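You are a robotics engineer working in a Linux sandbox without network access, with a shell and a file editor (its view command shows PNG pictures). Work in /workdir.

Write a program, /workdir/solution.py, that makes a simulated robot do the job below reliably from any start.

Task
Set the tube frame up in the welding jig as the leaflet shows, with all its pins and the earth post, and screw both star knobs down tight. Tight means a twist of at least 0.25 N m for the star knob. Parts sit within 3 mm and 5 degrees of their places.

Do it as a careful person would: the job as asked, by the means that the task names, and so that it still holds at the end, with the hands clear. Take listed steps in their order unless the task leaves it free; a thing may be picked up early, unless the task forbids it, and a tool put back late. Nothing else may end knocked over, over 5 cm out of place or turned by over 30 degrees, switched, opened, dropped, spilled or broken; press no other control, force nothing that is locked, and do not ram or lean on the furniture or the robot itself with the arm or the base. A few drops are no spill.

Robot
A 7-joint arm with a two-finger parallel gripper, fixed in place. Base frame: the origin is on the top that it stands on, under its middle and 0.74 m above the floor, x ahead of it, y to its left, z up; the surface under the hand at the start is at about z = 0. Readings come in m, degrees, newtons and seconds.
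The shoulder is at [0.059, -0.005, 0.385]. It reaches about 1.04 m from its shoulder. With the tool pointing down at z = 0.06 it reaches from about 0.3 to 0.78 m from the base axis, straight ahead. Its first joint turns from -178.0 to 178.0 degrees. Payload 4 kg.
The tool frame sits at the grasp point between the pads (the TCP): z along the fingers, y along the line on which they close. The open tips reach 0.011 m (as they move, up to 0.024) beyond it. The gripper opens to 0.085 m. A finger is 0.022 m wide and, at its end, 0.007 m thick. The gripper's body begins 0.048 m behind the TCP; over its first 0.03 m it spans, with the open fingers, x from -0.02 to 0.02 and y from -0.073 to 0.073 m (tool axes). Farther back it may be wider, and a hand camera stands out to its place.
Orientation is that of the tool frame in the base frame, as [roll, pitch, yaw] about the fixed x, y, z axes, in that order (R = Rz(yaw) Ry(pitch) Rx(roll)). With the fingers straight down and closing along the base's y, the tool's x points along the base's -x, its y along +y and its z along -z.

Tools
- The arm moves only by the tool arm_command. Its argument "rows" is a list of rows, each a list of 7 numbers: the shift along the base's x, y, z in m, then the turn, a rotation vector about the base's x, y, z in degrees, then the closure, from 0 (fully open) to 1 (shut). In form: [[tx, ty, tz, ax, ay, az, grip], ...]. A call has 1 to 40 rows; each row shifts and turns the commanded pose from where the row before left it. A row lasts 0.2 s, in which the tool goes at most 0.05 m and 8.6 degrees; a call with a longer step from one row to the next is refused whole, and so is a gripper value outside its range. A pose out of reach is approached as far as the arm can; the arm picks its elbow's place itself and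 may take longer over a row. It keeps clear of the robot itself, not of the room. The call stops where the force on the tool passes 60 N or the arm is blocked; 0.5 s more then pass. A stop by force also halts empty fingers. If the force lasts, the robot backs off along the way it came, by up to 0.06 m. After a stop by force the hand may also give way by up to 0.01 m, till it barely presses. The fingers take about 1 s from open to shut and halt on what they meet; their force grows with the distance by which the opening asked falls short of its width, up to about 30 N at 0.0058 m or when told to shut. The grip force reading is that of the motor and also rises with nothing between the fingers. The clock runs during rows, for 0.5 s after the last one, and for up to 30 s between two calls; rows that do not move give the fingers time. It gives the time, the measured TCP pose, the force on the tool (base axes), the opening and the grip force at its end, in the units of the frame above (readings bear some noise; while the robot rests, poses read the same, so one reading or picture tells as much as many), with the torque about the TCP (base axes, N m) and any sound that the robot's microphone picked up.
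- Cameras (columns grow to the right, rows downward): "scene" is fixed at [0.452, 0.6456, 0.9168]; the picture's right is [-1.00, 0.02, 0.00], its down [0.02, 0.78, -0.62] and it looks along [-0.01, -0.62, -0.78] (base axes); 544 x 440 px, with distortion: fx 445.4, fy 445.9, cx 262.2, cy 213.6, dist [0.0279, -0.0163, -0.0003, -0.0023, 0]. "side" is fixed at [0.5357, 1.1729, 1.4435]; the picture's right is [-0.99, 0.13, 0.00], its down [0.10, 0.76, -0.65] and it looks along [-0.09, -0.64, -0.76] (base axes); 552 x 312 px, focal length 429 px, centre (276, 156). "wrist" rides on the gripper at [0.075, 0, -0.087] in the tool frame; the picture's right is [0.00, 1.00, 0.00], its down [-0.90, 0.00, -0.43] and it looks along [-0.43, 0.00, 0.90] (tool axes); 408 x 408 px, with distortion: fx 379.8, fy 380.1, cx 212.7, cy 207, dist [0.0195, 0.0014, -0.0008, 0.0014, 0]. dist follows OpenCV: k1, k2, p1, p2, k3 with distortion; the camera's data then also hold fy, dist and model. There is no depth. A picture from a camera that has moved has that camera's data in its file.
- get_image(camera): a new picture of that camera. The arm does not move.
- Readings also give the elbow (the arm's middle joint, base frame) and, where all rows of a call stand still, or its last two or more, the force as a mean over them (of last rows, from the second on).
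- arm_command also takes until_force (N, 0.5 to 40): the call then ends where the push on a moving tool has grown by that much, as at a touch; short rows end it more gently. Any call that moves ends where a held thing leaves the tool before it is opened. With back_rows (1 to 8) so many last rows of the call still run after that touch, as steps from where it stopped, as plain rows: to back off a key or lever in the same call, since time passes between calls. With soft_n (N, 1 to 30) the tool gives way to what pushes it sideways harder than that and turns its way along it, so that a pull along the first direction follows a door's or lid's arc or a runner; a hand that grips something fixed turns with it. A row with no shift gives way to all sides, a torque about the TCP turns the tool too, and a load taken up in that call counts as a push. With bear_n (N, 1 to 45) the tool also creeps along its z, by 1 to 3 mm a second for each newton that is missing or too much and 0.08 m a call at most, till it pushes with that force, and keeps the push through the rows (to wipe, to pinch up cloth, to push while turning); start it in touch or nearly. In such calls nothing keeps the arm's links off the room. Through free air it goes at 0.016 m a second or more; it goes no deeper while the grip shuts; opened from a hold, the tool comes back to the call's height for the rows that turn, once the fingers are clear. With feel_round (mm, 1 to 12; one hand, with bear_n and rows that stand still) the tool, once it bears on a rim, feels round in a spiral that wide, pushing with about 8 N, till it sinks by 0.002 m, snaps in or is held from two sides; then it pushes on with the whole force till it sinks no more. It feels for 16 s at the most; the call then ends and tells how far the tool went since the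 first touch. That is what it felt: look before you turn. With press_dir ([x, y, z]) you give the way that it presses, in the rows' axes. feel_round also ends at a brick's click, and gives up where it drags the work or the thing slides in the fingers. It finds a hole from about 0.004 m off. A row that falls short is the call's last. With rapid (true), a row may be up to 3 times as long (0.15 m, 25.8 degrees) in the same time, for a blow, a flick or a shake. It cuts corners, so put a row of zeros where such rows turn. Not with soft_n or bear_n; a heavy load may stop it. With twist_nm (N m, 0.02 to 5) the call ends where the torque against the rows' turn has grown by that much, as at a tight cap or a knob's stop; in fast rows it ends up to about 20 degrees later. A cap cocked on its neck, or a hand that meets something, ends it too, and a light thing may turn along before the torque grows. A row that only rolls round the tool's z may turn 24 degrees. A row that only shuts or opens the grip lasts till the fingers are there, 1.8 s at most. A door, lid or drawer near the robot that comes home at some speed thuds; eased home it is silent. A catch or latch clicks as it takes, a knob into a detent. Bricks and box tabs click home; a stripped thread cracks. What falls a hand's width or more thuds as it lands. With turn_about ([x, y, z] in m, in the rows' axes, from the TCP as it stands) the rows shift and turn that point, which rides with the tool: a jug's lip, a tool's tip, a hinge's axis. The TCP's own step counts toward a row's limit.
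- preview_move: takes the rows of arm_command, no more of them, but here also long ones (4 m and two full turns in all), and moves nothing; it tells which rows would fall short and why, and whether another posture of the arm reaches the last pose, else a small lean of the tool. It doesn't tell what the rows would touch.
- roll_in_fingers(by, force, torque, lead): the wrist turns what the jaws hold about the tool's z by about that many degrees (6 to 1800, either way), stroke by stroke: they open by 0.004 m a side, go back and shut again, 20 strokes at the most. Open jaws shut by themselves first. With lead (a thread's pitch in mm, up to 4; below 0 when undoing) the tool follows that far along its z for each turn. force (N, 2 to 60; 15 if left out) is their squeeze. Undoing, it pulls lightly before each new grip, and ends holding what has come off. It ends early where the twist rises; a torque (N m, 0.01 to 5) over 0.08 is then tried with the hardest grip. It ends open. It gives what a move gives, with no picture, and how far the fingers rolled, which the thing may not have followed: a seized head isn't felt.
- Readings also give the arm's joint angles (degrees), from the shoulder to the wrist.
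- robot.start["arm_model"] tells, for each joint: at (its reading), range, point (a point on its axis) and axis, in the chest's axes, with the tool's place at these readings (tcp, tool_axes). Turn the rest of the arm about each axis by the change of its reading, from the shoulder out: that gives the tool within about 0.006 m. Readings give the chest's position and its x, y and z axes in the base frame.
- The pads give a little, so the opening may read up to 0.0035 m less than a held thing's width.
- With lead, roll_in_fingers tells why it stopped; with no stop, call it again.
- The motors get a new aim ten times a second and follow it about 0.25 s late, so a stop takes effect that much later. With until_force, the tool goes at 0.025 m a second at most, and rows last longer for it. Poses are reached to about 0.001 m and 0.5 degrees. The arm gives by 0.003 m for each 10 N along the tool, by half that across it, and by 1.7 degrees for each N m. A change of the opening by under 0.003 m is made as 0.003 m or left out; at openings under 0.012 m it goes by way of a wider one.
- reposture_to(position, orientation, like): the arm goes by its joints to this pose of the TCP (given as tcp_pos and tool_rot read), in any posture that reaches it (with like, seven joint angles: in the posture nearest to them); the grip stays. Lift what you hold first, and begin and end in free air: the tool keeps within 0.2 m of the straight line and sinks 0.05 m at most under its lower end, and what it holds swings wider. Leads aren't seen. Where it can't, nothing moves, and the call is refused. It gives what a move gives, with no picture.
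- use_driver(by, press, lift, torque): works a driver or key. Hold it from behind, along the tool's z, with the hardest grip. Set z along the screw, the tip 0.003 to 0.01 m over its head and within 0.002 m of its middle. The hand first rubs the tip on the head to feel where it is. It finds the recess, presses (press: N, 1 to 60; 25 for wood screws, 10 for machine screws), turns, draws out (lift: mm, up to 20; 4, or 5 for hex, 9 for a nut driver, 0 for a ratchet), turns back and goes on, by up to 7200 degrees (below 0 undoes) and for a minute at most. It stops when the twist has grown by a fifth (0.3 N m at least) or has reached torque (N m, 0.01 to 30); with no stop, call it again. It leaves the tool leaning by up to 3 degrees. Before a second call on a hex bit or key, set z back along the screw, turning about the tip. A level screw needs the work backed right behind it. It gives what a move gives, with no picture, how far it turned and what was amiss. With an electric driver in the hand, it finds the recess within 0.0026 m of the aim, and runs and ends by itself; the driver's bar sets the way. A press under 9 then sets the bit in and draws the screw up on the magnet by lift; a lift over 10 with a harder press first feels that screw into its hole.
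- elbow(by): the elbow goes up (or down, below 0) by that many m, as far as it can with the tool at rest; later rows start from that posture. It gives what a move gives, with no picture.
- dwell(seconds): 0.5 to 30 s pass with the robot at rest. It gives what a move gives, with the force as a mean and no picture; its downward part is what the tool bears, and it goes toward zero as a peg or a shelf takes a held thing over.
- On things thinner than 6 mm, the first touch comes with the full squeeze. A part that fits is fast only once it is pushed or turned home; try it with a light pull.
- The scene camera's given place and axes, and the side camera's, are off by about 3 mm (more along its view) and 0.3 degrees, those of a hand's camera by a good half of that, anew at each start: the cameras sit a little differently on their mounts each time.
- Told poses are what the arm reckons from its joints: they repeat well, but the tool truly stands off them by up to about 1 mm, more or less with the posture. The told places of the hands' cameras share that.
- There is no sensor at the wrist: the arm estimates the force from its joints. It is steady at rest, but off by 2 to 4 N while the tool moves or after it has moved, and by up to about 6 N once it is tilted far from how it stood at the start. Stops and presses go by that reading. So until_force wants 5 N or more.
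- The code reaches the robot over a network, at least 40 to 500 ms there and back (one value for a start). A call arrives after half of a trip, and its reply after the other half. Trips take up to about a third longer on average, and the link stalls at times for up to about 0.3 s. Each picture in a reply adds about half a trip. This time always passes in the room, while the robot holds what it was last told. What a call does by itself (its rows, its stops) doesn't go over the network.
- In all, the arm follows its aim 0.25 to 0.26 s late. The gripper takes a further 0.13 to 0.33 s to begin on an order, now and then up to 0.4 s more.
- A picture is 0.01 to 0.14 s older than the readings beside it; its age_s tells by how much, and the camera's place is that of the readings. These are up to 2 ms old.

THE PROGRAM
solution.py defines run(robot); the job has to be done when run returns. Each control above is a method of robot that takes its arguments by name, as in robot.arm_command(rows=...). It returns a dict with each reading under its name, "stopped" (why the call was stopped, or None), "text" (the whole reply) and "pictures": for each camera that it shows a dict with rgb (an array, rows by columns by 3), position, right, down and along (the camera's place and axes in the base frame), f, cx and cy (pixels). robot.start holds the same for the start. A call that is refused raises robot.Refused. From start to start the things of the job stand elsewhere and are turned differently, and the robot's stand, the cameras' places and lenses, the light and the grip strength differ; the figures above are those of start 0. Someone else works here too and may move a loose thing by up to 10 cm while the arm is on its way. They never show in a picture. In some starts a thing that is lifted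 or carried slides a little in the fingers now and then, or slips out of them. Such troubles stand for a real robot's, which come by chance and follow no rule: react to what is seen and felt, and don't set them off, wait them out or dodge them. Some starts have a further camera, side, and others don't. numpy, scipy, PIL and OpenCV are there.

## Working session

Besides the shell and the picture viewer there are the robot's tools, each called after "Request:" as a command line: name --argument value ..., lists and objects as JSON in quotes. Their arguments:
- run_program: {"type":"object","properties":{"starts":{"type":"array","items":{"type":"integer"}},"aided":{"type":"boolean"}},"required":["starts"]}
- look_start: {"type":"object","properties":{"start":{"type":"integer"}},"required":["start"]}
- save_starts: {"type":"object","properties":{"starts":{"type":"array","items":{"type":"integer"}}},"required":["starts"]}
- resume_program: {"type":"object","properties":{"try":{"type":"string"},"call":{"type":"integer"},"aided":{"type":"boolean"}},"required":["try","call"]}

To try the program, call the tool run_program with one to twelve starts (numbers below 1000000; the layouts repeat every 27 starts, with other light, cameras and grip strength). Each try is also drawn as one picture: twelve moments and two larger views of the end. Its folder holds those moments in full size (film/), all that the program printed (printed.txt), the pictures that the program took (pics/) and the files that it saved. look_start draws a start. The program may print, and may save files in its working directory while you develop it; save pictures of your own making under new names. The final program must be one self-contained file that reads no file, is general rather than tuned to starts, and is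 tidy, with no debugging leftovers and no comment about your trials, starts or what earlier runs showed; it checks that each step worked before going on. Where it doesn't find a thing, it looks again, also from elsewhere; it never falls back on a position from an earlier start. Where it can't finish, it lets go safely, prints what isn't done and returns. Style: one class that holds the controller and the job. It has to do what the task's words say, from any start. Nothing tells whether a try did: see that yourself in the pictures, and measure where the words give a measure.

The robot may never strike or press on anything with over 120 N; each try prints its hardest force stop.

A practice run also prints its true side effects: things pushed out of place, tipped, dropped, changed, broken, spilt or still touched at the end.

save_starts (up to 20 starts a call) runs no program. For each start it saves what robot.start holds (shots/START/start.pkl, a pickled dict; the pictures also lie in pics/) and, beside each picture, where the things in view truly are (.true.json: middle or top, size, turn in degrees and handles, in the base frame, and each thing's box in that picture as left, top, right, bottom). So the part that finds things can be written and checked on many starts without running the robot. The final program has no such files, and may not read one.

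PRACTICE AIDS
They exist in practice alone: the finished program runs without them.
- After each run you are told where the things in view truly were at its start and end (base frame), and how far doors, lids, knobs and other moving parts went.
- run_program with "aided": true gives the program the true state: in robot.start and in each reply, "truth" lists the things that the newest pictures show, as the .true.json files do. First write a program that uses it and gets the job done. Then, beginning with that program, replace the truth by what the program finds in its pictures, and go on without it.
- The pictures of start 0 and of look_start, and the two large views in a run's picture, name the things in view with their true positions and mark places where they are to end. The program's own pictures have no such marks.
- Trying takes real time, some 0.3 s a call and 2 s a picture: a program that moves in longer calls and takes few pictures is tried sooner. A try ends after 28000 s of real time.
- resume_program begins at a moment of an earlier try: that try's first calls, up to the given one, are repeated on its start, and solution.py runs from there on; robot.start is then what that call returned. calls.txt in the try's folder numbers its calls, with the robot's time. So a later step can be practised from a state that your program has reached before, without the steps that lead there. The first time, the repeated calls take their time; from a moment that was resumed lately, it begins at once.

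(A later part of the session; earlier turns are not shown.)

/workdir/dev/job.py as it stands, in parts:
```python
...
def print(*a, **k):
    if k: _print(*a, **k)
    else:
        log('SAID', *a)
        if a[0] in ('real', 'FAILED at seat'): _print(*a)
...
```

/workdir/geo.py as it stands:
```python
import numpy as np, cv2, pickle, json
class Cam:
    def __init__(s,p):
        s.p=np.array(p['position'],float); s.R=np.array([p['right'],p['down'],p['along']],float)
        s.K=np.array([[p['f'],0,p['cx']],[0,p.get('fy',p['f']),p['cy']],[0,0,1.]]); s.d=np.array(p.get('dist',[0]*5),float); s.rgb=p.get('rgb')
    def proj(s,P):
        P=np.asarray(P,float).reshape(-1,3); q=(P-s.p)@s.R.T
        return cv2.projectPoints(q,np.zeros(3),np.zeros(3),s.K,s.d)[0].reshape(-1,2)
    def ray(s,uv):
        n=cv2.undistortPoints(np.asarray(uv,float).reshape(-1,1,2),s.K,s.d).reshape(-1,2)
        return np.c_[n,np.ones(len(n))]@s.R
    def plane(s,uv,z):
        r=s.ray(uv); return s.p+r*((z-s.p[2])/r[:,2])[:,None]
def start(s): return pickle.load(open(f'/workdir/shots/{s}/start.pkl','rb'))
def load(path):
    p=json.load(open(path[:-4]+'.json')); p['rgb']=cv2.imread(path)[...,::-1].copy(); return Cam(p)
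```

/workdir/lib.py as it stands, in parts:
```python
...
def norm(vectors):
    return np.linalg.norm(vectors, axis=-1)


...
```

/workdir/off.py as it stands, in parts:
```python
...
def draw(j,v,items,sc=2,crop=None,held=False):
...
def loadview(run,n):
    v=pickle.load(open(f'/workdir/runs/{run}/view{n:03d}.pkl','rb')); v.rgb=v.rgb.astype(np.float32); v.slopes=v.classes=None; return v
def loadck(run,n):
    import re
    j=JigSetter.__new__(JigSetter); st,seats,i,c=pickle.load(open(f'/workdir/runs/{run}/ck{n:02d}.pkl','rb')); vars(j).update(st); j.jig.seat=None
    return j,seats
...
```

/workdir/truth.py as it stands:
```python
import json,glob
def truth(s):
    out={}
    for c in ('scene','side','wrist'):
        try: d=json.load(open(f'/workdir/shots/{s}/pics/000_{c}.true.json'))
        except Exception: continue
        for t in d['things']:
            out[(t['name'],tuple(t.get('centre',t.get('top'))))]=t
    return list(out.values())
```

```bash
cd /workdir && cat src/h_handle.py src/z_job.py; cat dev/job.py; cat build.sh res.sh off.py said.py brief.py
```

```text
    # ------------------------------------------------------------------ handling parts

    def loose(self, kind):
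        return [thing for thing in self.things if thing.kind == kind and thing.seat is None]

    def fetch(self, seat):
        """Picks up a part for a seat, after a last look from just above it. Returns the plan for it."""
        plan = self.plan(self.loose(seat.kind), seat)
        for _ in range(5):
            if plan is None:
                raise Setback("found no way to grip it")
            thing = plan.thing
            self.set_gap(plan.opening)
            self.travel(shifted(plan.tool, UP * HOVER))
            before, attitude = thing.pose, thing.attitude
            if not self.relocate(thing, self.snap(), 0.03):
                raise Setback("it is no longer where it was")
            thing.doubt = 0.0005
            if thing.kind in PROFILES and attitude != "lying":
                turn = bearing(before[:, 0]) - bearing(thing.pose[:, 0])
                turn -= wrap(turn * LOBES) / LOBES if thing.kind == "knob" else 0
                thing.pose = pose(thing.pose[:3, 3], turn) @ pose(-thing.pose[:3, 3]) @ thing.pose
            change = thing.pose @ invert(before)
            moved = norm(carry(thing.pose, self.skin(thing.kind)) - carry(before, self.skin(thing.kind))).max()
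            if thing.attitude == attitude and (moved < 0.004 or thing.kind == "knob" and moved < 0.009):
                plan.tool, plan.lift = change @ plan.tool, [change @ tool for tool in plan.lift]
                self.pick(plan)
                return plan
            plan = self.plan([thing], seat)
        raise Setback("it does not stay put")

    def pick(self, plan):
        """Comes down on a part from above it, grips it and lifts it."""
        self.line(shifted(plan.tool, UP * 0.06))
        if not self.feel_to(plan.tool):
            raise Setback("the fingers met something on the way down")
        in_hand = invert(self.tool) @ plan.tool @ plan.in_hand
        self.set_gap(0)
        if not self.spans(plan.width):
            raise Setback("the fingers did not get hold of it")
        self.things = [thing for thing in self.things if thing is not plan.thing]
        self.held = Record(kind=plan.thing.kind, in_hand=self.centred(in_hand, plan.in_hand), width=plan.width)
        for tool in plan.lift:
            self.line(tool, step=0.015)
        self.check_grip()

    @staticmethod
    def centred(in_hand, planned):
        """A part's pose in the hand once the pads have squared and centred it."""
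        off = twist_of(in_hand @ invert(planned))
        return twisted(off * (1, 0, 1, 0, 1, 0)) @ planned

    def spans(self, width):
        return -0.0045 < self.gap - width < 0.002

    def check_grip(self):
        if not self.spans(self.held.width):
            raise Setback("it has slipped")

    def check_hold(self, view):
        """Measures how the held part sits between the fingers, where it may have slid down or swung."""
        held, down = self.held, -view.tool[2, :3]
        pads = view.tool @ pose((0, 0, self.tip_reach(self.gap) - 0.007), pitch=bearing(down[[2, 0]]))
        slips = np.array(list(itertools.product(range(-6, 7), range(-2, 13), range(-24, 25, 2))))
        on_pads = invert(pads) @ view.tool @ held.in_hand
        swung = {turn: pads @ pose(pitch=turn) @ on_pads for turn in set(slips[:, 2])}
        frames = [shifted(swung[turn], pads[:3, :3] @ (x, 0, z) * MM) for x, z, turn in slips]
        odds = np.abs(slips) @ (0.012, 0.003, 0.004)
        best = np.argmax(self.likeness(held.kind, frames, [view], held=True, like=swung[0]) - odds)
        across = pads[:3, 0] * slips[best, 0] * MM
        expected = shifted(frames[best], -across * (norm(across) < 0.0025))
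        loose = leeway(0.7, 0.3, 1, 0.1, 1, 0.1, invert(expected) @ pads)
        frame = self.fit(held.kind, frames[best], [view], loose, held=True, reaches=(2, 1.5, 1, 1), expected=expected)
        held.in_hand = invert(view.tool) @ frame

    def jig_in(self, view):
        """The jig's pose as one close view shows it, which takes out the arm's own errors there."""
        before = [thing for thing in self.things if thing.seat is not None]
        solids = [solid - (0, 0, 0, 0.002) for thing in before for solid in self.solids(thing.kind, thing.pose)]
        if self.held:
            solids += [solid - (0, 0, 0, 0.002) for solid in self.solids(self.held.kind, view.tool @ self.held.in_hand)]
        arm = leeway(0.7, 0.7, 0.7, 0.05, 0.05, 0.15, invert(self.jig.pose) @ view.tool)
        return self.fit("jig", self.jig.pose, [view], arm, solids)

    def put(self, plan):
        """Carries the held part to its goal and lets go of it there."""
        for _ in range(2):
            self.travel(shifted(plan.goal @ invert(self.held.in_hand), UP * HOVER))
            self.check_grip()
            self.line(shifted(plan.goal @ invert(self.held.in_hand), UP * PEEK))
            self.check_grip()
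            view = self.snap()
            self.check_hold(view)
            if plan.seat is None:
                self.feel_to(shifted(plan.goal @ invert(self.held.in_hand), -UP * 0.002))
                break
            goal = self.jig_in(view) @ invert(self.jig.pose) @ plan.goal
            if self.enter(plan, goal):
                break
            self.rise()
        else:
            raise Setback("it does not go into its place")
        thing, self.held = plan.thing, None
        thing.pose = plan.goal if plan.seat is None else self.jig.pose @ plan.seat.pose
        thing.seat, thing.attitude, thing.racked, thing.doubt = plan.seat, plan.attitude, False, 0.0
        self.things.append(thing)
        if plan.seat is not None and thing.kind == "knob":
            thing.tight = self.screw(plan, goal)
        self.set_gap(plan.release)
        self.rise()

    def rise(self):
        self.line(shifted(self.aim, UP * HOVER))

    def enter(self, plan, goal):
        """Feels the held part into its seat. Tells whether it went in."""
        held, seated = self.held, self.jig.pose @ plan.seat.pose

        def height():
            return carry(self.tool @ held.in_hand, self.skin(held.kind))[self.skin(held.kind)[:, 2] == 0, 2].max() - seated[2, 3]

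        tools = [goal @ pose(np.multiply(offset, MM), pitch=pitch) @ invert(held.in_hand)
                 for *offset, pitch in ENTRIES[held.kind]]
        self.line(tools[0])
        lag = (self.aim[:3, :3] - self.tool[:3, :3]) @ held.in_hand[:3, 3]
        self.feel_to(*[shifted(tool, lag) for tool in tools], force=20)
        self.check_grip()
        if held.kind == "knob":
            return self.catch_thread(goal[:3, 3], plan.sweep)
        if held.kind not in TUBES and height() > goal[2, 3] - seated[2, 3] + 0.006:
            self.command([self.aim] * 2, bear_n=15, feel_round=4, press_dir=(-UP).tolist())
            self.check_grip()
        if held.kind in BLOCKS:
            self.check_hold(self.snap())
        return height() < 0.012

    def swing(self, axis, angle, step=8.0, lead=0.0, **options):
        """Turns the tool clockwise about the vertical through a point, going down by a lead each turn."""
        count = math.ceil(abs(angle) / step)
        return self.command([pose(axis - UP * lead * turn / 360, -turn) @ pose(-axis) @ self.aim
                             for turn in np.arange(1, count + 1) * angle / count], **options)

    def catch_thread(self, axis, sweep):
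        """Turns a knob on its stud's end under a light push, then pulls to feel whether it holds."""
        self.swing(axis, sweep, lead=PITCH, twist_nm=0.6)
        rest = shifted(self.aim, UP * (self.tool[2, 3] - self.aim[2, 3]))
        self.line(shifted(rest, UP * 0.003))
        caught = self.tool[2, 3] < rest[2, 3] + 0.0015
        self.line(rest)
        return caught

    def screw(self, plan, goal):
        """Screws a knob down stroke by stroke. Tells whether it ended down on its bar and tight.

        The twist is read from how far the wrist lags behind its aim.
        """
        axis, start = goal[:3, 3], goal @ invert(plan.in_hand)

        def resists():
            self.swing(axis, 5, step=1)
            return turn_between(self.aim, self.tool)[2] > TIGHTENING * WRIST_GIVE

        turned = 0
        while turned < 2 * 360 * THREAD / PITCH:
            stroke = (bearing(start[:, 0]) - bearing(self.aim[:, 0]) + 30) % 360 - 30
            turned += max(stroke, 20)
            self.set_gap(plan.width + 0.01)
            self.swing(axis, -stroke)
            self.line(shifted(start, UP * max(0, THREAD - PITCH * turned / 360)))
            self.set_gap(0)
            self.swing(axis, plan.sweep - 5, lead=PITCH, twist_nm=0.5)
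            if resists() and resists():
                return turned + plan.sweep > 0.8 * 360 * THREAD / PITCH
        return False

    def lies_in_seat(self, thing, views):
        """Whether some close views show a part in its seat."""
        seated = self.jig_in(views[0]) @ thing.seat.pose
        known, self.things = self.things, [other for other in self.things if other is not thing]
        seen = self.settle(thing.kind, "upright", seated, views)
        self.things = known
        off = twist_of(invert(seated) @ seen.pose)
        print("seen", thing.kind, (off[:2] / MM).round(1), round(math.degrees(off[5]), 1), round(seen.score, 2))
        return seen.score > 0.36 and norm(off[:2]) < (0.0025 if thing.kind in BLOCKS else 0.0012) and (
            thing.kind in PROFILES or abs(off[5]) < math.radians(3))

    def inspect(self, thing):
        """Looks whether a part that was just let go lies in its seat, twice if the first look leaves a doubt."""
        if thing.kind == "knob" or thing.kind != "long" and self.lies_in_seat(thing, [self.snap()]):
            return True
        distance = 0.36 if thing.kind in BLOCKS else 0.26
        return self.lies_in_seat(thing, [self.look_from(self.vantages(thing.pose[:3, 3], distance, (12, 25, -12, 0, -25), [thing]))])

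    def park(self):
        """Sets the held part down on a clear spot of the table."""
        held = self.held
        thing = new_thing(held.kind, self.tool @ held.in_hand)
        for attitude in ATTITUDES.get(held.kind, ["upright"]):
            goals = [(rank / 4, spot.pose @ pose(yaw=turn)) for rank, spot in enumerate(self.free_spots(thing, attitude))
                     for turn in self.spins(held.kind, attitude)]
            place = self.way_in([goal @ invert(held.in_hand) for _, goal in goals], [cost for cost, _ in goals],
                                held.width, (4, 2.5), self.obstacles(), np.inf)
            if place is not None:
                return self.put(Record(thing=thing, goal=goals[place[1]][1], release=place[2], seat=None,
                                       attitude=attitude))
        raise Setback("found no place to set it down")

    def recover(self):
        """Frees the hand after a setback and looks at what has become of the things round it."""
        if self.held:
            self.set_gap(0)
        if self.held and self.gap > 0.005:
            if self.tool[2, 3] < self.level + 0.11:
                self.rise()
            self.park()
        else:
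            self.held = None
            self.set_gap(max(self.gap + 0.006 * (self.closure == 1), 0.03))
            if self.tool[2, 3] < self.level + 0.13:
                self.rise()
        self.set_gap(FULL_GAP)
        self.look_again(self.tool[:3, 3])
        if self.missing(PARTS):
            self.review(self.look_round(self.survey_poses()))
    # ------------------------------------------------------------------ the job

    def __init__(self, robot):
        self.robot = robot
        self.note(robot.start)
        self.closure = self.level = 0.0
        self.things, self.ease = [], {}
        self.dice = np.random.default_rng(0)
        self.held = self.table = self.jig = None
        self.mount = self.told_mount = invert(self.tool) @ self.told_camera(robot.start["pictures"]["wrist"])
        self.learn_arm()
        self.calibrated = False
        self.first_view = self.make_view(robot.start["pictures"]["wrist"], True)

    @staticmethod
    def seats():
        """The parts' places in the jig, in the order of the leaflet."""
        def seat(kind, x, y, z=0.0, yaw=0):
            return Record(kind=kind, pose=pose((x, y, z), yaw), part=None)

        tube, bar = BLOCKS["long"][2], BLOCKS["bar"][2]
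        return ([seat("pin", *hole, -SHANK) for hole in np.vstack([OUTER_PINS, INNER_PINS])]
                + [seat("long", 0, 0.075, yaw=0), seat("long", 0, -0.075, yaw=180),
                   seat("short", 0.125, 0, yaw=-90), seat("short", -0.125, 0, yaw=90),
                   seat("cross", 0.075, 0, yaw=90), seat("cross", -0.075, 0, yaw=90)]
                + [seat("bar", *stud, tube, 90) for stud in STUDS]
                + [seat("knob", *stud, tube + bar) for stud in STUDS]
                + [seat("post", *EARTH_HOLE, -SHANK)])

    def install(self, seat):
        """Brings a part to its seat, with as many moves and fresh starts as that takes."""
        for _ in range(10):
            try:
                plan = self.fetch(seat)
                self.put(plan)
                if plan.seat is not None:
                    if not self.inspect(plan.thing):
                        print("NOT SEATED")
                    return
            except Setback as setback:
                print(f"{seat.kind}: {setback}")
                self.recover()
        raise Setback(f"the {seat.kind} did not get to its place")


import pickle, time, traceback, glob
RESUME = None
UPTO = 19
np.set_printoptions(precision=2, suppress=True, linewidth=220)
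LOG = open('log.txt', 'w')
def log(*a): print(*a, file=LOG, flush=True)
def tw(T): t = twist_of(T); return np.r_[t[:3] * 1000, np.degrees(t[3:])]
KEYS = ['stopped', 'text', 'time_s', 'tcp_pos', 'tool_rot', 'ft_force', 'ft_torque', 'finger_gap', 'gripper_force', 'joint angles', 'elbow', 'chest position', 'chest axes', 'pictures', 'arm_model', 'truth', 'mean force']
class Spy:
    def __init__(s, r): s.r = r; s.start = r.start; s.Refused = r.Refused; s.n = 0
    def __getattr__(s, name):
        def call(**k):
            try: o = getattr(s.r, name)(**k)
            except s.r.Refused as e: log('   REFUSED', name, str(e)[:150], k.get('like')); raise
            s.n += 1
            if name == 'get_image': log(' #%d image' % s.n); s.truth = o.get('truth'); return o
            a = {x: y for x, y in k.items() if x not in ('rows', 'position', 'orientation', 'like')}
            if 'rows' in k: r = np.array(k['rows']); a['d'] = np.r_[r[:, :3].sum(0) * 1000, r[:, 3:6].sum(0), r[-1, 6]].round(2).tolist()
            log(' #%d t%.0f' % (s.n, o['time_s']), name[:7], a, '->', np.array(o['tcp_pos']) * 1000, np.array(o['tool_rot']), 'F', np.array(o['ft_force']), 'gap %.1f' % (o['finger_gap'] * 1000),
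                'Tz %.2f' % o['ft_torque'][2], ('q %s' % np.round(o['joint angles']).astype(int)) if name[0] == 'r' or 'twist_nm' in k else '', 'STOP ' + o['stopped'] if o['stopped'] else '', {x: o[x] for x in o if x not in KEYS and not x.startswith(('joints allow', 'stopped in'))} or '',
                )
            return o
        return call
def wrapm(name, after):
    f = getattr(JigSetter, name, None)
    if f is None: return
    def g(self, *a, **k):
        pre = self.held.in_hand if self.held else None; t = time.process_time()
        r = f(self, *a, **k); after(self, a, r, pre, time.process_time() - t); return r
    setattr(JigSetter, name, g)
def tilt(T): return round(math.degrees(math.asin(np.clip(T[2, 0], -1, 1))))
def keep(self, a, v, pre, t):
    w = Record(**{**vars(v), 'rgb': v.rgb.astype(np.uint8), 'held': Record(**vars(self.held)) if self.held else None, 'things': pickle.loads(pickle.dumps(self.things)), 'truth': self.robot.truth})
    pickle.dump(w, open('view%03d.pkl' % self.robot.n, 'wb'))
wrapm('snap', keep)
wrapm('plan', lambda s, a, p, pre, t: log('PLAN %.1fs' % t, None if p is None else (p.thing.kind, p.thing.attitude, p.thing.pose[:3, 3] * 1000, 'seat' if p.seat else 'spot', 'cost %.1f' % p.cost, 'tilt', tilt(p.tool), tilt(p.goal @ invert(p.in_hand)), 'open %.0f' % (p.opening * 1000), 'hand', p.in_hand[:3, 3] * 1000, len(p.lift))))
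wrapm('relocate', lambda s, a, r, pre, t: log('RELOC %.1fs' % t, r, a[0].kind, a[0].attitude, a[0].pose[:3, 3] * 1000, 'yaw %.1f score %.2f' % (bearing(a[0].pose[:, 0]), a[0].score)))
wrapm('check_hold', lambda s, a, r, pre, t: log('HOLD', tw(pose((0, 0, -0.017)) @ s.held.in_hand @ invert(pre) @ pose((0, 0, 0.017))), 'like %.2f' % s.likeness(s.held.kind, a[0].tool @ s.held.in_hand, [a[0]], held=True)[0]))
wrapm('jig_in', lambda s, a, r, pre, t: log('JIG', tw(invert(a[0].tool) @ r @ invert(s.jig.pose) @ a[0].tool)))


wrapm('screw', lambda s, a, r, pre, t: log('SCREW', r))
wrapm('enter', lambda s, a, r, pre, t: log('ENTER', r))
wrapm('review', lambda s, a, r, pre, t: log('REVIEW %.1fs' % t, 'missing', s.missing({**PARTS, 'rack': 1})))
_print = print
def print(*a, **k):
    if k: _print(*a, **k)
    else:
        log('SAID', *a)
        if a[0] in ('real', 'FAILED at seat'): _print(*a)
def aimlog(s, a, r, pre, t):
    log('      e', (s.tool[:3, 3] - a[0][-1][:3, 3]) * 1000, turn_between(a[0][-1], s.tool))
wrapm('command', aimlog)


def run(robot):
    t0 = time.time(); spy = Spy(robot)
    if RESUME:
        j = JigSetter.__new__(JigSetter); state, seats, first, spy.n = pickle.load(open('/workdir/runs/%s/ck%02d.pkl' % RESUME, 'rb'))
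        vars(j).update(state); j.robot = spy; j.jig.seat = None; j.aim = vars(j).get('aim', j.tool)
    else:
        j = JigSetter(spy); j.survey(); seats = j.seats(); first = 0
        log('SURVEY', [(t.kind, t.attitude[0], (t.pose[:2, 3] * 1000).round().tolist(), round(float(t.score), 2)) for t in j.things[1:]])
    try:
        for i, seat in list(enumerate(seats))[first:UPTO]:
            pickle.dump(({k: v for k, v in vars(j).items() if k != 'robot'}, seats, i, spy.n), open('ck%02d.pkl' % i, 'wb'))
            log('=== SEAT', i, seat.kind, seat.pose[:3, 3] * 1000, 'call', spy.n)
            j.install(seat)
        i += 1
        pickle.dump(({k: v for k, v in vars(j).items() if k != 'robot'}, seats, i, spy.n), open('ck%02d.pkl' % i, 'wb'))
    except Exception:
        log(traceback.format_exc()); print('FAILED at seat', i, traceback.format_exc().splitlines()[-1])
    print('real', round(time.time() - t0), 'calls', spy.n)
#!/bin/bash
cd /workdir; cat src/[a-z]_*.py > lib.py
if [ -n "$1" ]; then cat lib.py dev/$1.py > solution.py; else cat lib.py > solution.py; fi
python3 -m py_compile solution.py
#!/bin/bash
# usage: res.sh RUN SEAT [UPTO] ; or res.sh none
cd /workdir
if [ "$1" = none ]; then sed -i "s/^RESUME = .*/RESUME = None/; s/^UPTO = .*/UPTO = ${2:-19}/" dev/job.py
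else sed -i "s/^RESUME = .*/RESUME = ('$1', $2)/; s/^UPTO = .*/UPTO = ${3:-19}/" dev/job.py; grep "=== SEAT $2 " runs/$1/log.txt; fi
./build.sh job
import importlib, numpy as np, cv2, pickle, json, glob
from lib import *
import lib
from geo import start
from truth import truth
np.set_printoptions(precision=4,suppress=True,linewidth=200)
class Fake:
    class Refused(Exception): pass
    def __init__(s,k): s.start=start(k)
def setter(k): return JigSetter(Fake(k))
J=json.load(open('/workdir/jigs.json'))
def staged(s):
    j=setter(s); x,y,t=J[str(s)]; jig=pose((x,y,0.04),t)
    j.jig=Record(kind='jig',pose=jig,doubt=0.); j.things=[j.jig]
    j.table=j.box((-0.64,-0.415,-1),(0.64,0.455,2),jig)
    j.reading=dict(j.reading)
    def repose(tool,q): j.reading['joint angles']=q; j.aim=j.tool=tool; j.hops+=1; return True
    j.repose=repose; j.hops=0
    return j
def surveyed(path,cal=True):
    import re
    k=int(re.search(r'start(\d+)',path).group(1))%27
    j=setter(k); d=pickle.load(open(f'/workdir/runs/{path}/survey.pkl','rb'))
    j.told_mount=d['mount']; j.jig=Record(kind='jig',pose=d['jig'],doubt=0.); j.things=[j.jig]; j.table=d['table']
    for v in d['views']+d['fixed']:
        v.rgb=v.rgb.astype(np.float32); v.slopes=v.classes=None; v.open=j.finger_mask(v)
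    if cal: j.calibrate(d['views']); j.learn_wood(d['views'])
    return j,d['views'],d['fixed'],k
def draw(j,v,items,sc=2,crop=None,held=False):
    im=cv2.resize(v.rgb[...,::-1].astype(np.uint8),None,fx=sc,fy=sc,interpolation=cv2.INTER_CUBIC)
    for kind,f in items:
        p,_=j.shown_edges(v,kind,f,(),held)
        for u in j.project(v,carry(f,p)):
            cv2.circle(im,tuple(np.round((u*sc+(sc-1)/2)*4).astype(int)),2,(0,255,0),-1,cv2.LINE_AA,2)
    if crop is not None:
        u=j.project(v,np.array(crop[0])); r=int(crop[1]*sc)
        im=cv2.getRectSubPix(im,(2*r,2*r),(float(np.clip(u[0]*sc,0,im.shape[1]-1)),float(np.clip(u[1]*sc,0,im.shape[0]-1))))
    return im
def pic(j,path,gap=0.0852):
    p=json.load(open(path[:-4]+'.json')); p['rgb']=cv2.imread(path)[...,::-1].copy(); j.gap=gap
    return j.make_view(p,'wrist' in path)
def stocked(path):
    j,V,F,k=surveyed(path,False); d=pickle.load(open(f'/workdir/runs/{path}/survey.pkl','rb'))
    j.things=d['things']; j.jig=j.things[0]; j.mount_error=d['error']; j.wood=d['wood']; j.calibrated=True; j.level=j.jig.pose[2,3]-JIG_SIZE[2]
    j.reading=dict(j.reading); j.hops=0
    def repose(tool,q): j.reading['joint angles']=q; j.aim=j.tool=tool; j.hops+=1; return True
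    j.repose=repose
    return j,V,F,k
def loadview(run,n):
    v=pickle.load(open(f'/workdir/runs/{run}/view{n:03d}.pkl','rb')); v.rgb=v.rgb.astype(np.float32); v.slopes=v.classes=None; return v
def loadck(run,n):
    import re
    j=JigSetter.__new__(JigSetter); st,seats,i,c=pickle.load(open(f'/workdir/runs/{run}/ck{n:02d}.pkl','rb')); vars(j).update(st); j.jig.seat=None
    return j,seats
def tw(T): t = twist_of(T); return np.r_[t[:3] * 1000, np.degrees(t[3:])]
def top(j,size=460,c=(0.35,0.1),span=1.3):
    im=np.full((size,size,3),255,np.uint8)
    px=lambda p:np.round(np.c_[size/2-(p[:,1]-c[1])*size/span,size/2-(p[:,0]-c[0])*size/span]).astype(np.int32)
    for t in j.things:
        if t.kind=='unseen': continue
        cv2.polylines(im,[cv2.convexHull(px(carry(t.pose,j.skin(t.kind))))],True,(0,0,0) if t.seat is None else (0,150,0),1)
    return im
import sys,re,glob
# usage: said.py PREFIX : setbacks per run
for d in sorted(glob.glob(f'/workdir/runs/{sys.argv[1]}*'),key=lambda d:int(d.split('start')[-1])):
    out=[]; seat=-1
    try: L=open(d+'/log.txt').read().split('\n')
    except Exception: continue
    for l in L:
        m=re.match(r'=== SEAT (\d+)',l)
        if m: seat=m.group(1)
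        t=None
        if l.startswith('SAID') and not l.startswith(('SAID seen','SAID real')):
            t=re.sub(r'^\w+: ','',l[5:]).replace('<run_path>.Setback: ','')
            for a,b in (('the fingers did not get hold of it','miss'),('it has slipped','slip'),('found no way to grip it','NOPLAN'),('it does not go into its place','NOGO'),('the fingers met something on the way down','met'),('it is no longer where it was','gone'),('the arm was stopped: ','stop:')): t=t.replace(a,b)
            t=t[:46]
        elif l.startswith(('SCREW','ENTER False')): t=l
        elif 'feel_round' in l: t='feel'
        if t:
            t=f'{seat}:{t}'
            if out and out[-1][0]==t: out[-1][1]+=1
            else: out.append([t,1])
    print(d.split('/')[-1],'; '.join(t+(f' x{n}' if n>1 else '') for t,n in out)[:int(sys.argv[2]) if len(sys.argv)>2 else 700])
import sys,re
# usage: brief.py RUN [from_seat [to_seat]] : short log
run=sys.argv[1]; a=int(sys.argv[2]) if len(sys.argv)>2 else 0; b=int(sys.argv[3]) if len(sys.argv)>3 else 99
on=False; L=open(f'/workdir/runs/{run}/log.txt').read().split('\n')
for i,l in enumerate(L):
    m=re.match(r'=== SEAT (\d+)',l)
    if m: on=a<=int(m.group(1))<=b
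    if not on or l.startswith('      e') or l.startswith('  ') and not l.startswith('   REF') and not l.startswith('      '): continue
    if l.startswith(' #'):
        if 'STOP' in l or "'until_force': 20" in l or 'roll' in l or 'feel_round' in l:
            l=re.sub(r"'d': \[.*?\]",'',l); l=re.sub(r'-> \[.*?\] \[.*?\]','',l); l=l.replace('arm_com','').replace("'until_force'",'uf').replace('stopped in','').replace('the force on the','')[:110]+(L[i+1][5:] if L[i+1].startswith('      e') else '')
        else: continue
    print(re.sub(r' +',' ',l.replace('array','').replace("'",''))[:int(sys.argv[4]) if len(sys.argv)>4 else 170])
```

```bash
cd /workdir && python3 said.py 022 900; ls runs/022_start0 | head -30; du -sh runs; df -h /workdir | tail -1
```

```text
022_start0 9:NOPLAN x10; 9:FAILED at seat 9 the long did not get to its p
022_start1 12:slip; 13:ENTER False x2; 13:NOGO; 13:ENTER False x2; 13:NOGO; 13:ENTER False x2; 13:NOGO; 16:SCREW True; 17:stop:the held thing left the tool; the command x2; 17:it does not stay put x6; 17:FAILED at seat 17 the knob did not get to its 
022_start5 0:miss; 7:NOPLAN x10; 7:FAILED at seat 7 the pin did not get to its pl
022_start6 5:slip; 6:it does not stay put; 7:slip; 7:miss; 10:ENTER False; 10:the place is out of reach; 11:ENTER False x2; 11:NOGO; 14:slip; 15:slip; 15:NOPLAN x9; 15:FAILED at seat 15 the bar did not get to its p
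022_start7 9:NOT SEATED; 11:ENTER False x2; 11:NOGO; 11:ENTER False x2; 11:NOGO; 11:ENTER False x2; 11:NOGO; 11:ENTER False x2; 11:NOGO; 11:ENTER False x2; 11:NOGO; 11:ENTER False x2; 11:NOGO; 11:ENTER False x2; 11:NOGO; 11:ENTER False x2; 11:NOGO; 11:ENTER False x2; 11:NOGO; 11:ENTER False x2; 11:NOGO; 11:FAILED at seat 11 the short did not get to its
022_start9 13:ENTER False x2; 13:NOGO; 13:ENTER False; 13:no clear way to the place; 13:FAILED at seat 13 the arm found no way to the 
022_start11 2:slip; 7:the arm found no way to the place; 10:ENTER False; 10:the place is out of reach; 10:ENTER False; 10:the place is out of reach; 10:ENTER False; 10:the place is out of reach; 10:ENTER False; 10:the place is out of reach; 10:ENTER False; 10:the place is out of reach; 10:ENTER False; 10:the place is out of reach; 10:ENTER False; 10:the place is out of reach; 11:ENTER False; 11:NOT SEATED; 16:SCREW True; 17:NOPLAN x10; 17:FAILED at seat 17 the knob did not get to its 
022_start12 10:ENTER False; 10:the place is out of reach; 11:ENTER False x2; 11:NOGO; 16:SCREW True; 17:SCREW True
022_start13 11:ENTER False x2; 11:NOGO; 11:ENTER False x2; 11:NOGO; 11:ENTER False x2; 11:NOGO; 11:FAILED at seat 11 found no place to set it dow
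022_start16 6:the arm found no way to the place; 7:NOPLAN x10; 7:FAILED at seat 7 the pin did not get to its pl
022_start17 10:ENTER False x2; 10:NOGO; 11:ENTER False x2; 11:NOGO; 11:ENTER False x2; 11:NOGO; 11:ENTER False x2; 11:NOGO; 11:ENTER False x2; 11:NOGO; 11:FAILED at seat 11 found no place to set it dow
022_start25 0:slip; 6:NOPLAN x10; 6:FAILED at seat 6 the pin did not get to its pl
calls.txt
ck00.pkl
ck01.pkl
ck02.pkl
ck03.pkl
ck04.pkl
ck05.pkl
ck06.pkl
ck07.pkl
ck08.pkl
ck09.pkl
film
film.png
log.txt
pics
printed.txt
solution.py
view002.pkl
view005.pkl
view007.pkl
view009.pkl
view012.pkl
view014.pkl
view016.pkl
view018.pkl
view020.pkl
view022.pkl
view025.pkl
view027.pkl
view029.pkl
2.8G	runs
/dev/vda        252G  4.3G   77G   6% /
```

```bash
cd /workdir && python3 brief.py 022_start1 17 17 200 | head -60; tail -30 runs/022_start1/printed.txt | cut -c1-600
```

```text
=== SEAT 17 knob [-50. 0. 37.] call 595
PLAN 0.2s (knob, upright, ([528.9 , 591.48, 0.82]), spot, cost 3.0, tilt, 10, 10, open 55, hand, ([-4.18, -0. , 35.58]), 1)
RELOC 0.3s True knob upright [529.67 591.41 0.82] yaw 10.5 score 1.51
 #605 t1261 repostu {} F [-3.1 3. 1.1] gap 10.0 Tz -0.27 q [57 67 2 43 -6 61 20] STOP the held thing left
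SAID knob: the arm was stopped: the held thing left the tool; the commanded pose is now the measured one
REVIEW 2.3s missing {}
PLAN 1.3s (knob, inverted, ([542.79, 568.29, 26.32]), spot, cost 14.2, tilt, 52, -38, open 55, hand, ([8.28, 0. , 9.71]), 1)
RELOC 0.3s True knob inverted [541.83 567.61 26.32] yaw -168.4 score 1.50
HOLD [-0.15 0.09 0.09 -0. -3.84 0. ] like 0.57
PLAN 0.1s (knob, lying, ([ 80.36, 492.63, 20.02]), spot, cost 6.2, tilt, -24, 66, open 55, hand, ([-15.86, 0. , 22.91]), 1)
RELOC 0.3s True knob lying [ 81.01 488.87 20.02] yaw -26.6 score 1.32
 #641 t1344 repostu {} F [-0.2 1.3 -2. ] gap 0.0 Tz 0.12 q [ 48 67 -2 107 102 -65 -7] STOP the held thing
SAID knob: the arm was stopped: the held thing left the tool; the commanded pose is now the measured one
REVIEW 1.1s missing {}
PLAN 0.9s (knob, inverted, ([ 23.42, 486.83, 26.32]), spot, cost 14.9, tilt, 52, -38, open 55, hand, ([8.28, 0. , 9.71]), 1)
RELOC 0.3s True knob inverted [ 25.13 485.95 26.32] yaw -139.5 score 1.46
HOLD [ 0.05 0. -0.03 0. -0.19 -0. ] like 0.56
PLAN 0.1s (knob, lying, ([ 18.77, 492.71, 20.02]), spot, cost 6.6, tilt, -24, 66, open 55, hand, ([-15.86, 0. , 22.91]), 1)
RELOC 0.3s True knob upright [ 23.12 470.85 0.82] yaw 10.1 score 1.25
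PLAN 0.0s (knob, upright, ([ 23.12, 470.85, 0.82]), seat, cost 1.2, tilt, 0, 0, open 55, hand, ([ 0. , -0. , 34.21]), 1)
RELOC 0.3s True knob inverted [ 24.49 470.85 26.32] yaw -142.9 score 1.23
PLAN 0.8s (knob, inverted, ([ 24.49, 470.85, 26.32]), spot, cost 14.9, tilt, 52, -38, open 55, hand, ([8.28, 0. , 9.71]), 1)
RELOC 0.3s True knob lying [ 21.58 490.89 20.02] yaw -94.7 score 1.25
PLAN 0.1s (knob, lying, ([ 21.58, 490.89, 20.02]), spot, cost 5.6, tilt, -24, 66, open 55, hand, ([-15.86, 0. , 22.91]), 1)
RELOC 0.3s True knob lying [ 16.91 485.57 20.02] yaw -55.0 score 1.02
PLAN 0.2s (knob, lying, ([ 16.91, 485.57, 20.02]), spot, cost 6.3, tilt, -24, 66, open 55, hand, ([-15.86, 0. , 22.91]), 1)
RELOC 0.3s True knob upright [ 26. 469.24 0.82] yaw 27.3 score 1.22
PLAN 0.0s (knob, upright, ([ 26. , 469.24, 0.82]), seat, cost 1.1, tilt, 0, 0, open 55, hand, ([ 0. , -0. , 34.21]), 1)
SAID knob: it does not stay put
REVIEW 1.0s missing {}
PLAN 0.2s (knob, lying, ([ 21.27, 491.13, 20.02]), spot, cost 6.6, tilt, -24, 66, open 55, hand, ([-15.86, 0. , 22.91]), 1)
RELOC 0.3s True knob upright [ 23.42 471.72 0.82] yaw 10.1 score 1.25
PLAN 0.0s (knob, upright, ([ 23.42, 471.72, 0.82]), seat, cost 1.2, tilt, 0, 0, open 55, hand, ([ 0. , -0. , 34.21]), 1)
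RELOC 0.4s True knob inverted [ 24.67 470.8 26.32] yaw -143.3 score 1.24
PLAN 0.8s (knob, inverted, ([ 24.67, 470.8 , 26.32]), spot, cost 14.9, tilt, 52, -38, open 55, hand, ([8.28, 0. , 9.71]), 1)
RELOC 0.3s True knob lying [ 24.91 490.64 20.02] yaw -82.2 score 1.17
PLAN 0.2s (knob, lying, ([ 24.91, 490.64, 20.02]), spot, cost 5.6, tilt, -24, 66, open 55, hand, ([-15.86, 0. , 22.91]), 1)
RELOC 0.3s True knob lying [ 30.57 494.35 20.02] yaw 94.0 score 1.02
PLAN 0.2s (knob, lying, ([ 30.57, 494.35, 20.02]), spot, cost 6.7, tilt, -24, 66, open 55, hand, ([-15.86, 0. , 22.91]), 1)
RELOC 0.3s True knob upright [ 23.01 471.75 0.82] yaw 10.2 score 1.25
PLAN 0.0s (knob, upright, ([ 23.01, 471.75, 0.82]), seat, cost 1.2, tilt, 0, 0, open 55, hand, ([ 0. , -0. , 34.21]), 1)
SAID knob: it does not stay put
REVIEW 1.2s missing {}
PLAN 0.2s (knob, lying, ([ 21.29, 491.26, 20.02]), spot, cost 6.6, tilt, -24, 66, open 55, hand, ([-15.86, 0. , 22.91]), 1)
RELOC 0.3s True knob upright [ 22.6 471.37 0.82] yaw 5.0 score 1.25
PLAN 0.0s (knob, upright, ([ 22.6 , 471.37, 0.82]), seat, cost 1.2, tilt, 0, 0, open 55, hand, ([ 0. , -0. , 34.21]), 1)
RELOC 0.3s True knob inverted [ 23.94 470.34 26.32] yaw -144.2 score 1.25
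PLAN 0.9s (knob, inverted, ([ 23.94, 470.34, 26.32]), spot, cost 14.9, tilt, 52, -38, open 55, hand, ([8.28, 0. , 9.71]), 1)
RELOC 0.4s True knob lying [ 22.82 490.64 20.02] yaw -96.9 score 1.25
PLAN 0.2s (knob, lying, ([ 22.82, 490.64, 20.02]), spot, cost 5.6, tilt, -24, 66, open 55, hand, ([-15.86, 0. , 22.91]), 1)
RELOC 0.4s True knob lying [ 32.32 494.03 20.02] yaw 92.7 score 1.01
PLAN 0.2s (knob, lying, ([ 32.32, 494.03, 20.02]), spot, cost 6.6, tilt, -24, 66, open 55, hand, ([-15.86, 0. , 22.91]), 1)
RELOC 0.3s True knob upright [ 22.94 471.74 0.82] yaw 12.3 score 1.25
PLAN 0.0s (knob, upright, ([ 22.94, 471.74, 0.82]), seat, cost 1.2, tilt, 0, 0, open 55, hand, ([ 0. , -0. , 34.21]), 1)
SAID knob: it does not stay put
REVIEW 1.1s missing {}
PLAN 0.2s (knob, lying, ([ 21.78, 491.38, 20.02]), spot, cost 6.6, tilt, -24, 66, open 55, hand, ([-15.86, 0. , 22.91]), 1)
RELOC 0.3s True knob upright [ 23.71 470.61 0.82] yaw 11.8 score 1.24
PLAN 0.0s (knob, upright, ([ 23.71, 470.61, 0.82]), seat, cost 1.2, tilt, 0, 0, open 55, hand, ([ 0. , -0. , 34.21]), 1)
RELOC 0.4s True knob inverted [ 23.8 471.42 26.32] yaw -141.7 score 1.23
FAILED at seat 17 <run_path>.Setback: the knob did not get to its place
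real 1980 calls 857
```

View /workdir/runs/022_start1/film.png

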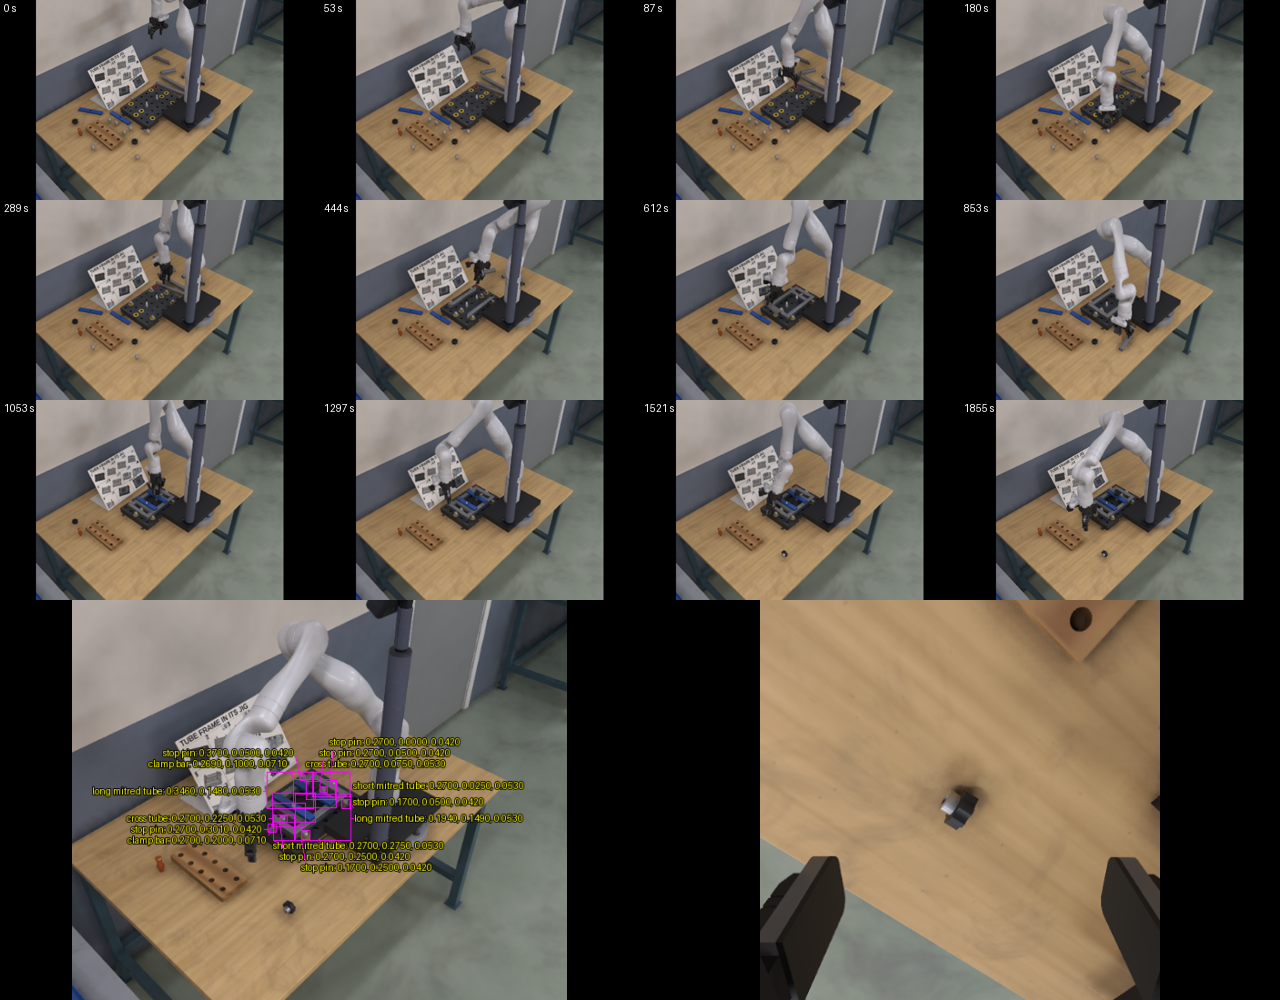

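```bash
cd /workdir && cat t21.py; grep -n "image\|RELOC\|REVIEW" runs/022_start1/log.txt | sed -n '/#6[0-9][0-9]/,$p' | head -50 | cut -c1-110
```

```text
from off import *
import sys
def sheet(items,sc=1.13,held=True,cols=3,out='v/a.png'):
    ims=[]
    for run,n in items:
        j,_=loadck(run,0); v=loadview(run,n); j.things=v.things; j.jig=v.things[0]; j.gap=v.gap; j.held=v.held
        it=[]
        if v.held and held: j.check_hold(v); it.append((v.held.kind,v.tool@j.held.in_hand))
        im=draw(j,v,it,sc,held=True)
        cv2.putText(im,f'{run[4:]} {n}',(5,15),0,.5,(255,255,255)); ims.append(im)
    while len(ims)%cols: ims.append(ims[0]*0)
    cv2.imwrite(out,np.vstack([np.hstack(ims[i:i+cols]) for i in range(0,len(ims),cols)]))
if __name__=='__main__':
    sheet([(sys.argv[1],int(a)) if ':' not in a else (a.split(':')[0],int(a.split(':')[1])) for a in sys.argv[2:]])
1175: #600 image
1176:RELOC 0.3s True knob upright [529.67 591.41   0.82] yaw 10.5 score 1.51
1194: #610 image
1197: #613 image
1198:REVIEW 2.3s missing {}
1203: #616 image
1204:RELOC 0.3s True knob inverted [541.83 567.61  26.32] yaw -168.4 score 1.50
1219: #626 image
1234: #635 image
1235:RELOC 0.3s True knob lying [ 81.01 488.87  20.02] yaw -26.6 score 1.32
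1257: #648 image
1259: #650 image
1260:REVIEW 1.1s missing {}
1267: #655 image
1268:RELOC 0.3s True knob inverted [ 25.13 485.95  26.32] yaw -139.5 score 1.46
1283: #665 image
1297: #673 image
1298:RELOC 0.3s True knob upright [ 23.12 470.85   0.82] yaw 10.1 score 1.25
1305: #678 image
1306:RELOC 0.3s True knob inverted [ 24.49 470.85  26.32] yaw -142.9 score 1.23
1313: #683 image
1314:RELOC 0.3s True knob lying [ 21.58 490.89  20.02] yaw -94.7 score 1.25
1321: #688 image
1322:RELOC 0.3s True knob lying [ 16.91 485.57  20.02] yaw -55.0 score 1.02
1328: #692 image
1329:RELOC 0.3s True knob upright [ 26.   469.24   0.82] yaw 27.3 score 1.22
1339: #697 image
1341: #699 image
1342:REVIEW 1.0s missing {}
1348: #703 image
1349:RELOC 0.3s True knob upright [ 23.42 471.72   0.82] yaw 10.1 score 1.25
1356: #708 image
1357:RELOC 0.4s True knob inverted [ 24.67 470.8   26.32] yaw -143.3 score 1.24
1364: #713 image
1365:RELOC 0.3s True knob lying [ 24.91 490.64  20.02] yaw -82.2 score 1.17
1372: #718 image
1373:RELOC 0.3s True knob lying [ 30.57 494.35  20.02] yaw 94.0 score 1.02
1379: #722 image
1380:RELOC 0.3s True knob upright [ 23.01 471.75   0.82] yaw 10.2 score 1.25
1391: #728 image
1393: #730 image
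1394:REVIEW 1.2s missing {}
1401: #735 image
1402:RELOC 0.3s True knob upright [ 22.6  471.37   0.82] yaw 5.0 score 1.25
1409: #740 image
1410:RELOC 0.3s True knob inverted [ 23.94 470.34  26.32] yaw -144.2 score 1.25
1417: #745 image
1418:RELOC 0.4s True knob lying [ 22.82 490.64  20.02] yaw -96.9 score 1.25
1425: #750 image
1426:RELOC 0.4s True knob lying [ 32.32 494.03  20.02] yaw 92.7 score 1.01
```

```bash
cd /workdir && cat > t22.py <<'E'
from off import *
import sys
# crops around a place: usage RUN x y z n...
run=sys.argv[1]; p=np.array([float(a) for a in sys.argv[2:5]])/1000
j,_=loadck(run,0); ims=[]
for n in sys.argv[5:]:
    v=loadview(run,int(n)); d=norm(v.camera[:3,3]-p); r=0.045*380/d
    im=draw(j,v,[],150/r,(p,r)); im=cv2.resize(im,(300,300)); cv2.putText(im,n,(5,15),0,.5,(255,255,255)); ims.append(im)
    print(n,[ (t.get('name'),t.get('middle') or t.get('top'),t.get('size'),t.get('turn')) for t in (v.truth or []) if norm(np.array((t.get('middle') or t.get('top'))[:2])-p[:2])<0.05] if n==sys.argv[5] else '')
while len(ims)%4: ims.append(ims[0]*0)
cv2.imwrite('v/a.png',np.vstack([np.hstack(ims[i:i+4]) for i in range(0,len(ims),4)]))
E
python3 -c "
from off import *
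v=loadview('022_start1',673); print(v.truth)" | cut -c1-1500; python3 t22.py 022_start1 20 485 20 673 678 683 688 692 697 699 703
```

```text
[{'name': 'short mitred tube', 'centre': [0.27, 0.025, 0.053], 'size': [0.174, 0.025, 0.025], 'yaw': 0.0, 'tilt': 0, 'foot_top_z': [0.04, 0.065]}, {'name': 'long mitred tube', 'centre': [0.346, 0.148, 0.053], 'size': [0.274, 0.025, 0.025], 'yaw': 90.0, 'tilt': 0, 'foot_top_z': [0.04, 0.065]}, {'name': 'cross tube', 'centre': [0.27, 0.225, 0.053], 'size': [0.124, 0.025, 0.025], 'yaw': -180.0, 'tilt': 0, 'foot_top_z': [0.04, 0.065]}, {'name': 'clamp bar', 'centre': [0.27, 0.2, 0.071], 'size': [0.17, 0.028, 0.012], 'yaw': 0.0, 'tilt': 0, 'foot_top_z': [0.065, 0.077]}, {'name': 'short mitred tube', 'centre': [0.27, 0.275, 0.053], 'size': [0.174, 0.025, 0.025], 'yaw': 180.0, 'tilt': 0, 'foot_top_z': [0.04, 0.065]}, {'name': 'long mitred tube', 'centre': [0.194, 0.149, 0.053], 'size': [0.274, 0.025, 0.025], 'yaw': -90.0, 'tilt': 0, 'foot_top_z': [0.04, 0.065]}, {'name': 'cross tube', 'centre': [0.27, 0.075, 0.053], 'size': [0.124, 0.025, 0.025], 'yaw': 0.0, 'tilt': 0, 'foot_top_z': [0.04, 0.065]}, {'name': 'clamp bar', 'centre': [0.269, 0.1, 0.071], 'size': [0.17, 0.028, 0.012], 'yaw': -180.0, 'tilt': 0, 'foot_top_z': [0.065, 0.077]}, {'name': 'stop pin', 'centre': [0.37, 0.25, 0.042], 'size': [0.024, 0.024, 0.039], 'yaw': 125.0, 'tilt': 0, 'foot_top_z': [0.022, 0.061]}, {'name': 'stop pin', 'centre': [0.27, 0.05, 0.042], 'size': [0.024, 0.024, 0.039], 'yaw': -12.0, 'tilt': 0, 'foot_top_z': [0.022, 0.061]}, {'name': 'stop pin', 'centre': [0.37, 0.05, 0.042], 'size': [0.024, 0.024, Traceback (most recent call last):
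  File "/workdir/t22.py", line 9, in <module>
    print(n,[ (t.get('name'),t.get('middle') or t.get('top'),t.get('size'),t.get('turn')) for t in (v.truth or []) if norm(np.array((t.get('middle') or t.get('top'))[:2])-p[:2])<0.05] if n==sys.argv[5] else '')
                                                                                                                                    ~~~~~~~~~~~~~~~~~~~~~~~~~~~~~~~~~^^^^
TypeError: 'NoneType' object is not subscriptable
```

```bash
cd /workdir && python3 - <<'E'
import re
s=open('t22.py').read()
s=s.replace("(t.get('name'),t.get('middle') or t.get('top'),t.get('size'),t.get('turn'))","(t['name'],t.get('centre'),t.get('yaw'),t.get('tilt'),t.get('foot_top_z'))").replace("np.array((t.get('middle') or t.get('top'))[:2])","np.array(t['centre'][:2])")
open('t22.py','w').write(s)
E
python3 t22.py 022_start1 20 485 20 673 678 683 688 692 697 699 703
```

```text
673 []
678 
683 
688 
692 
697 
699 
703 
```

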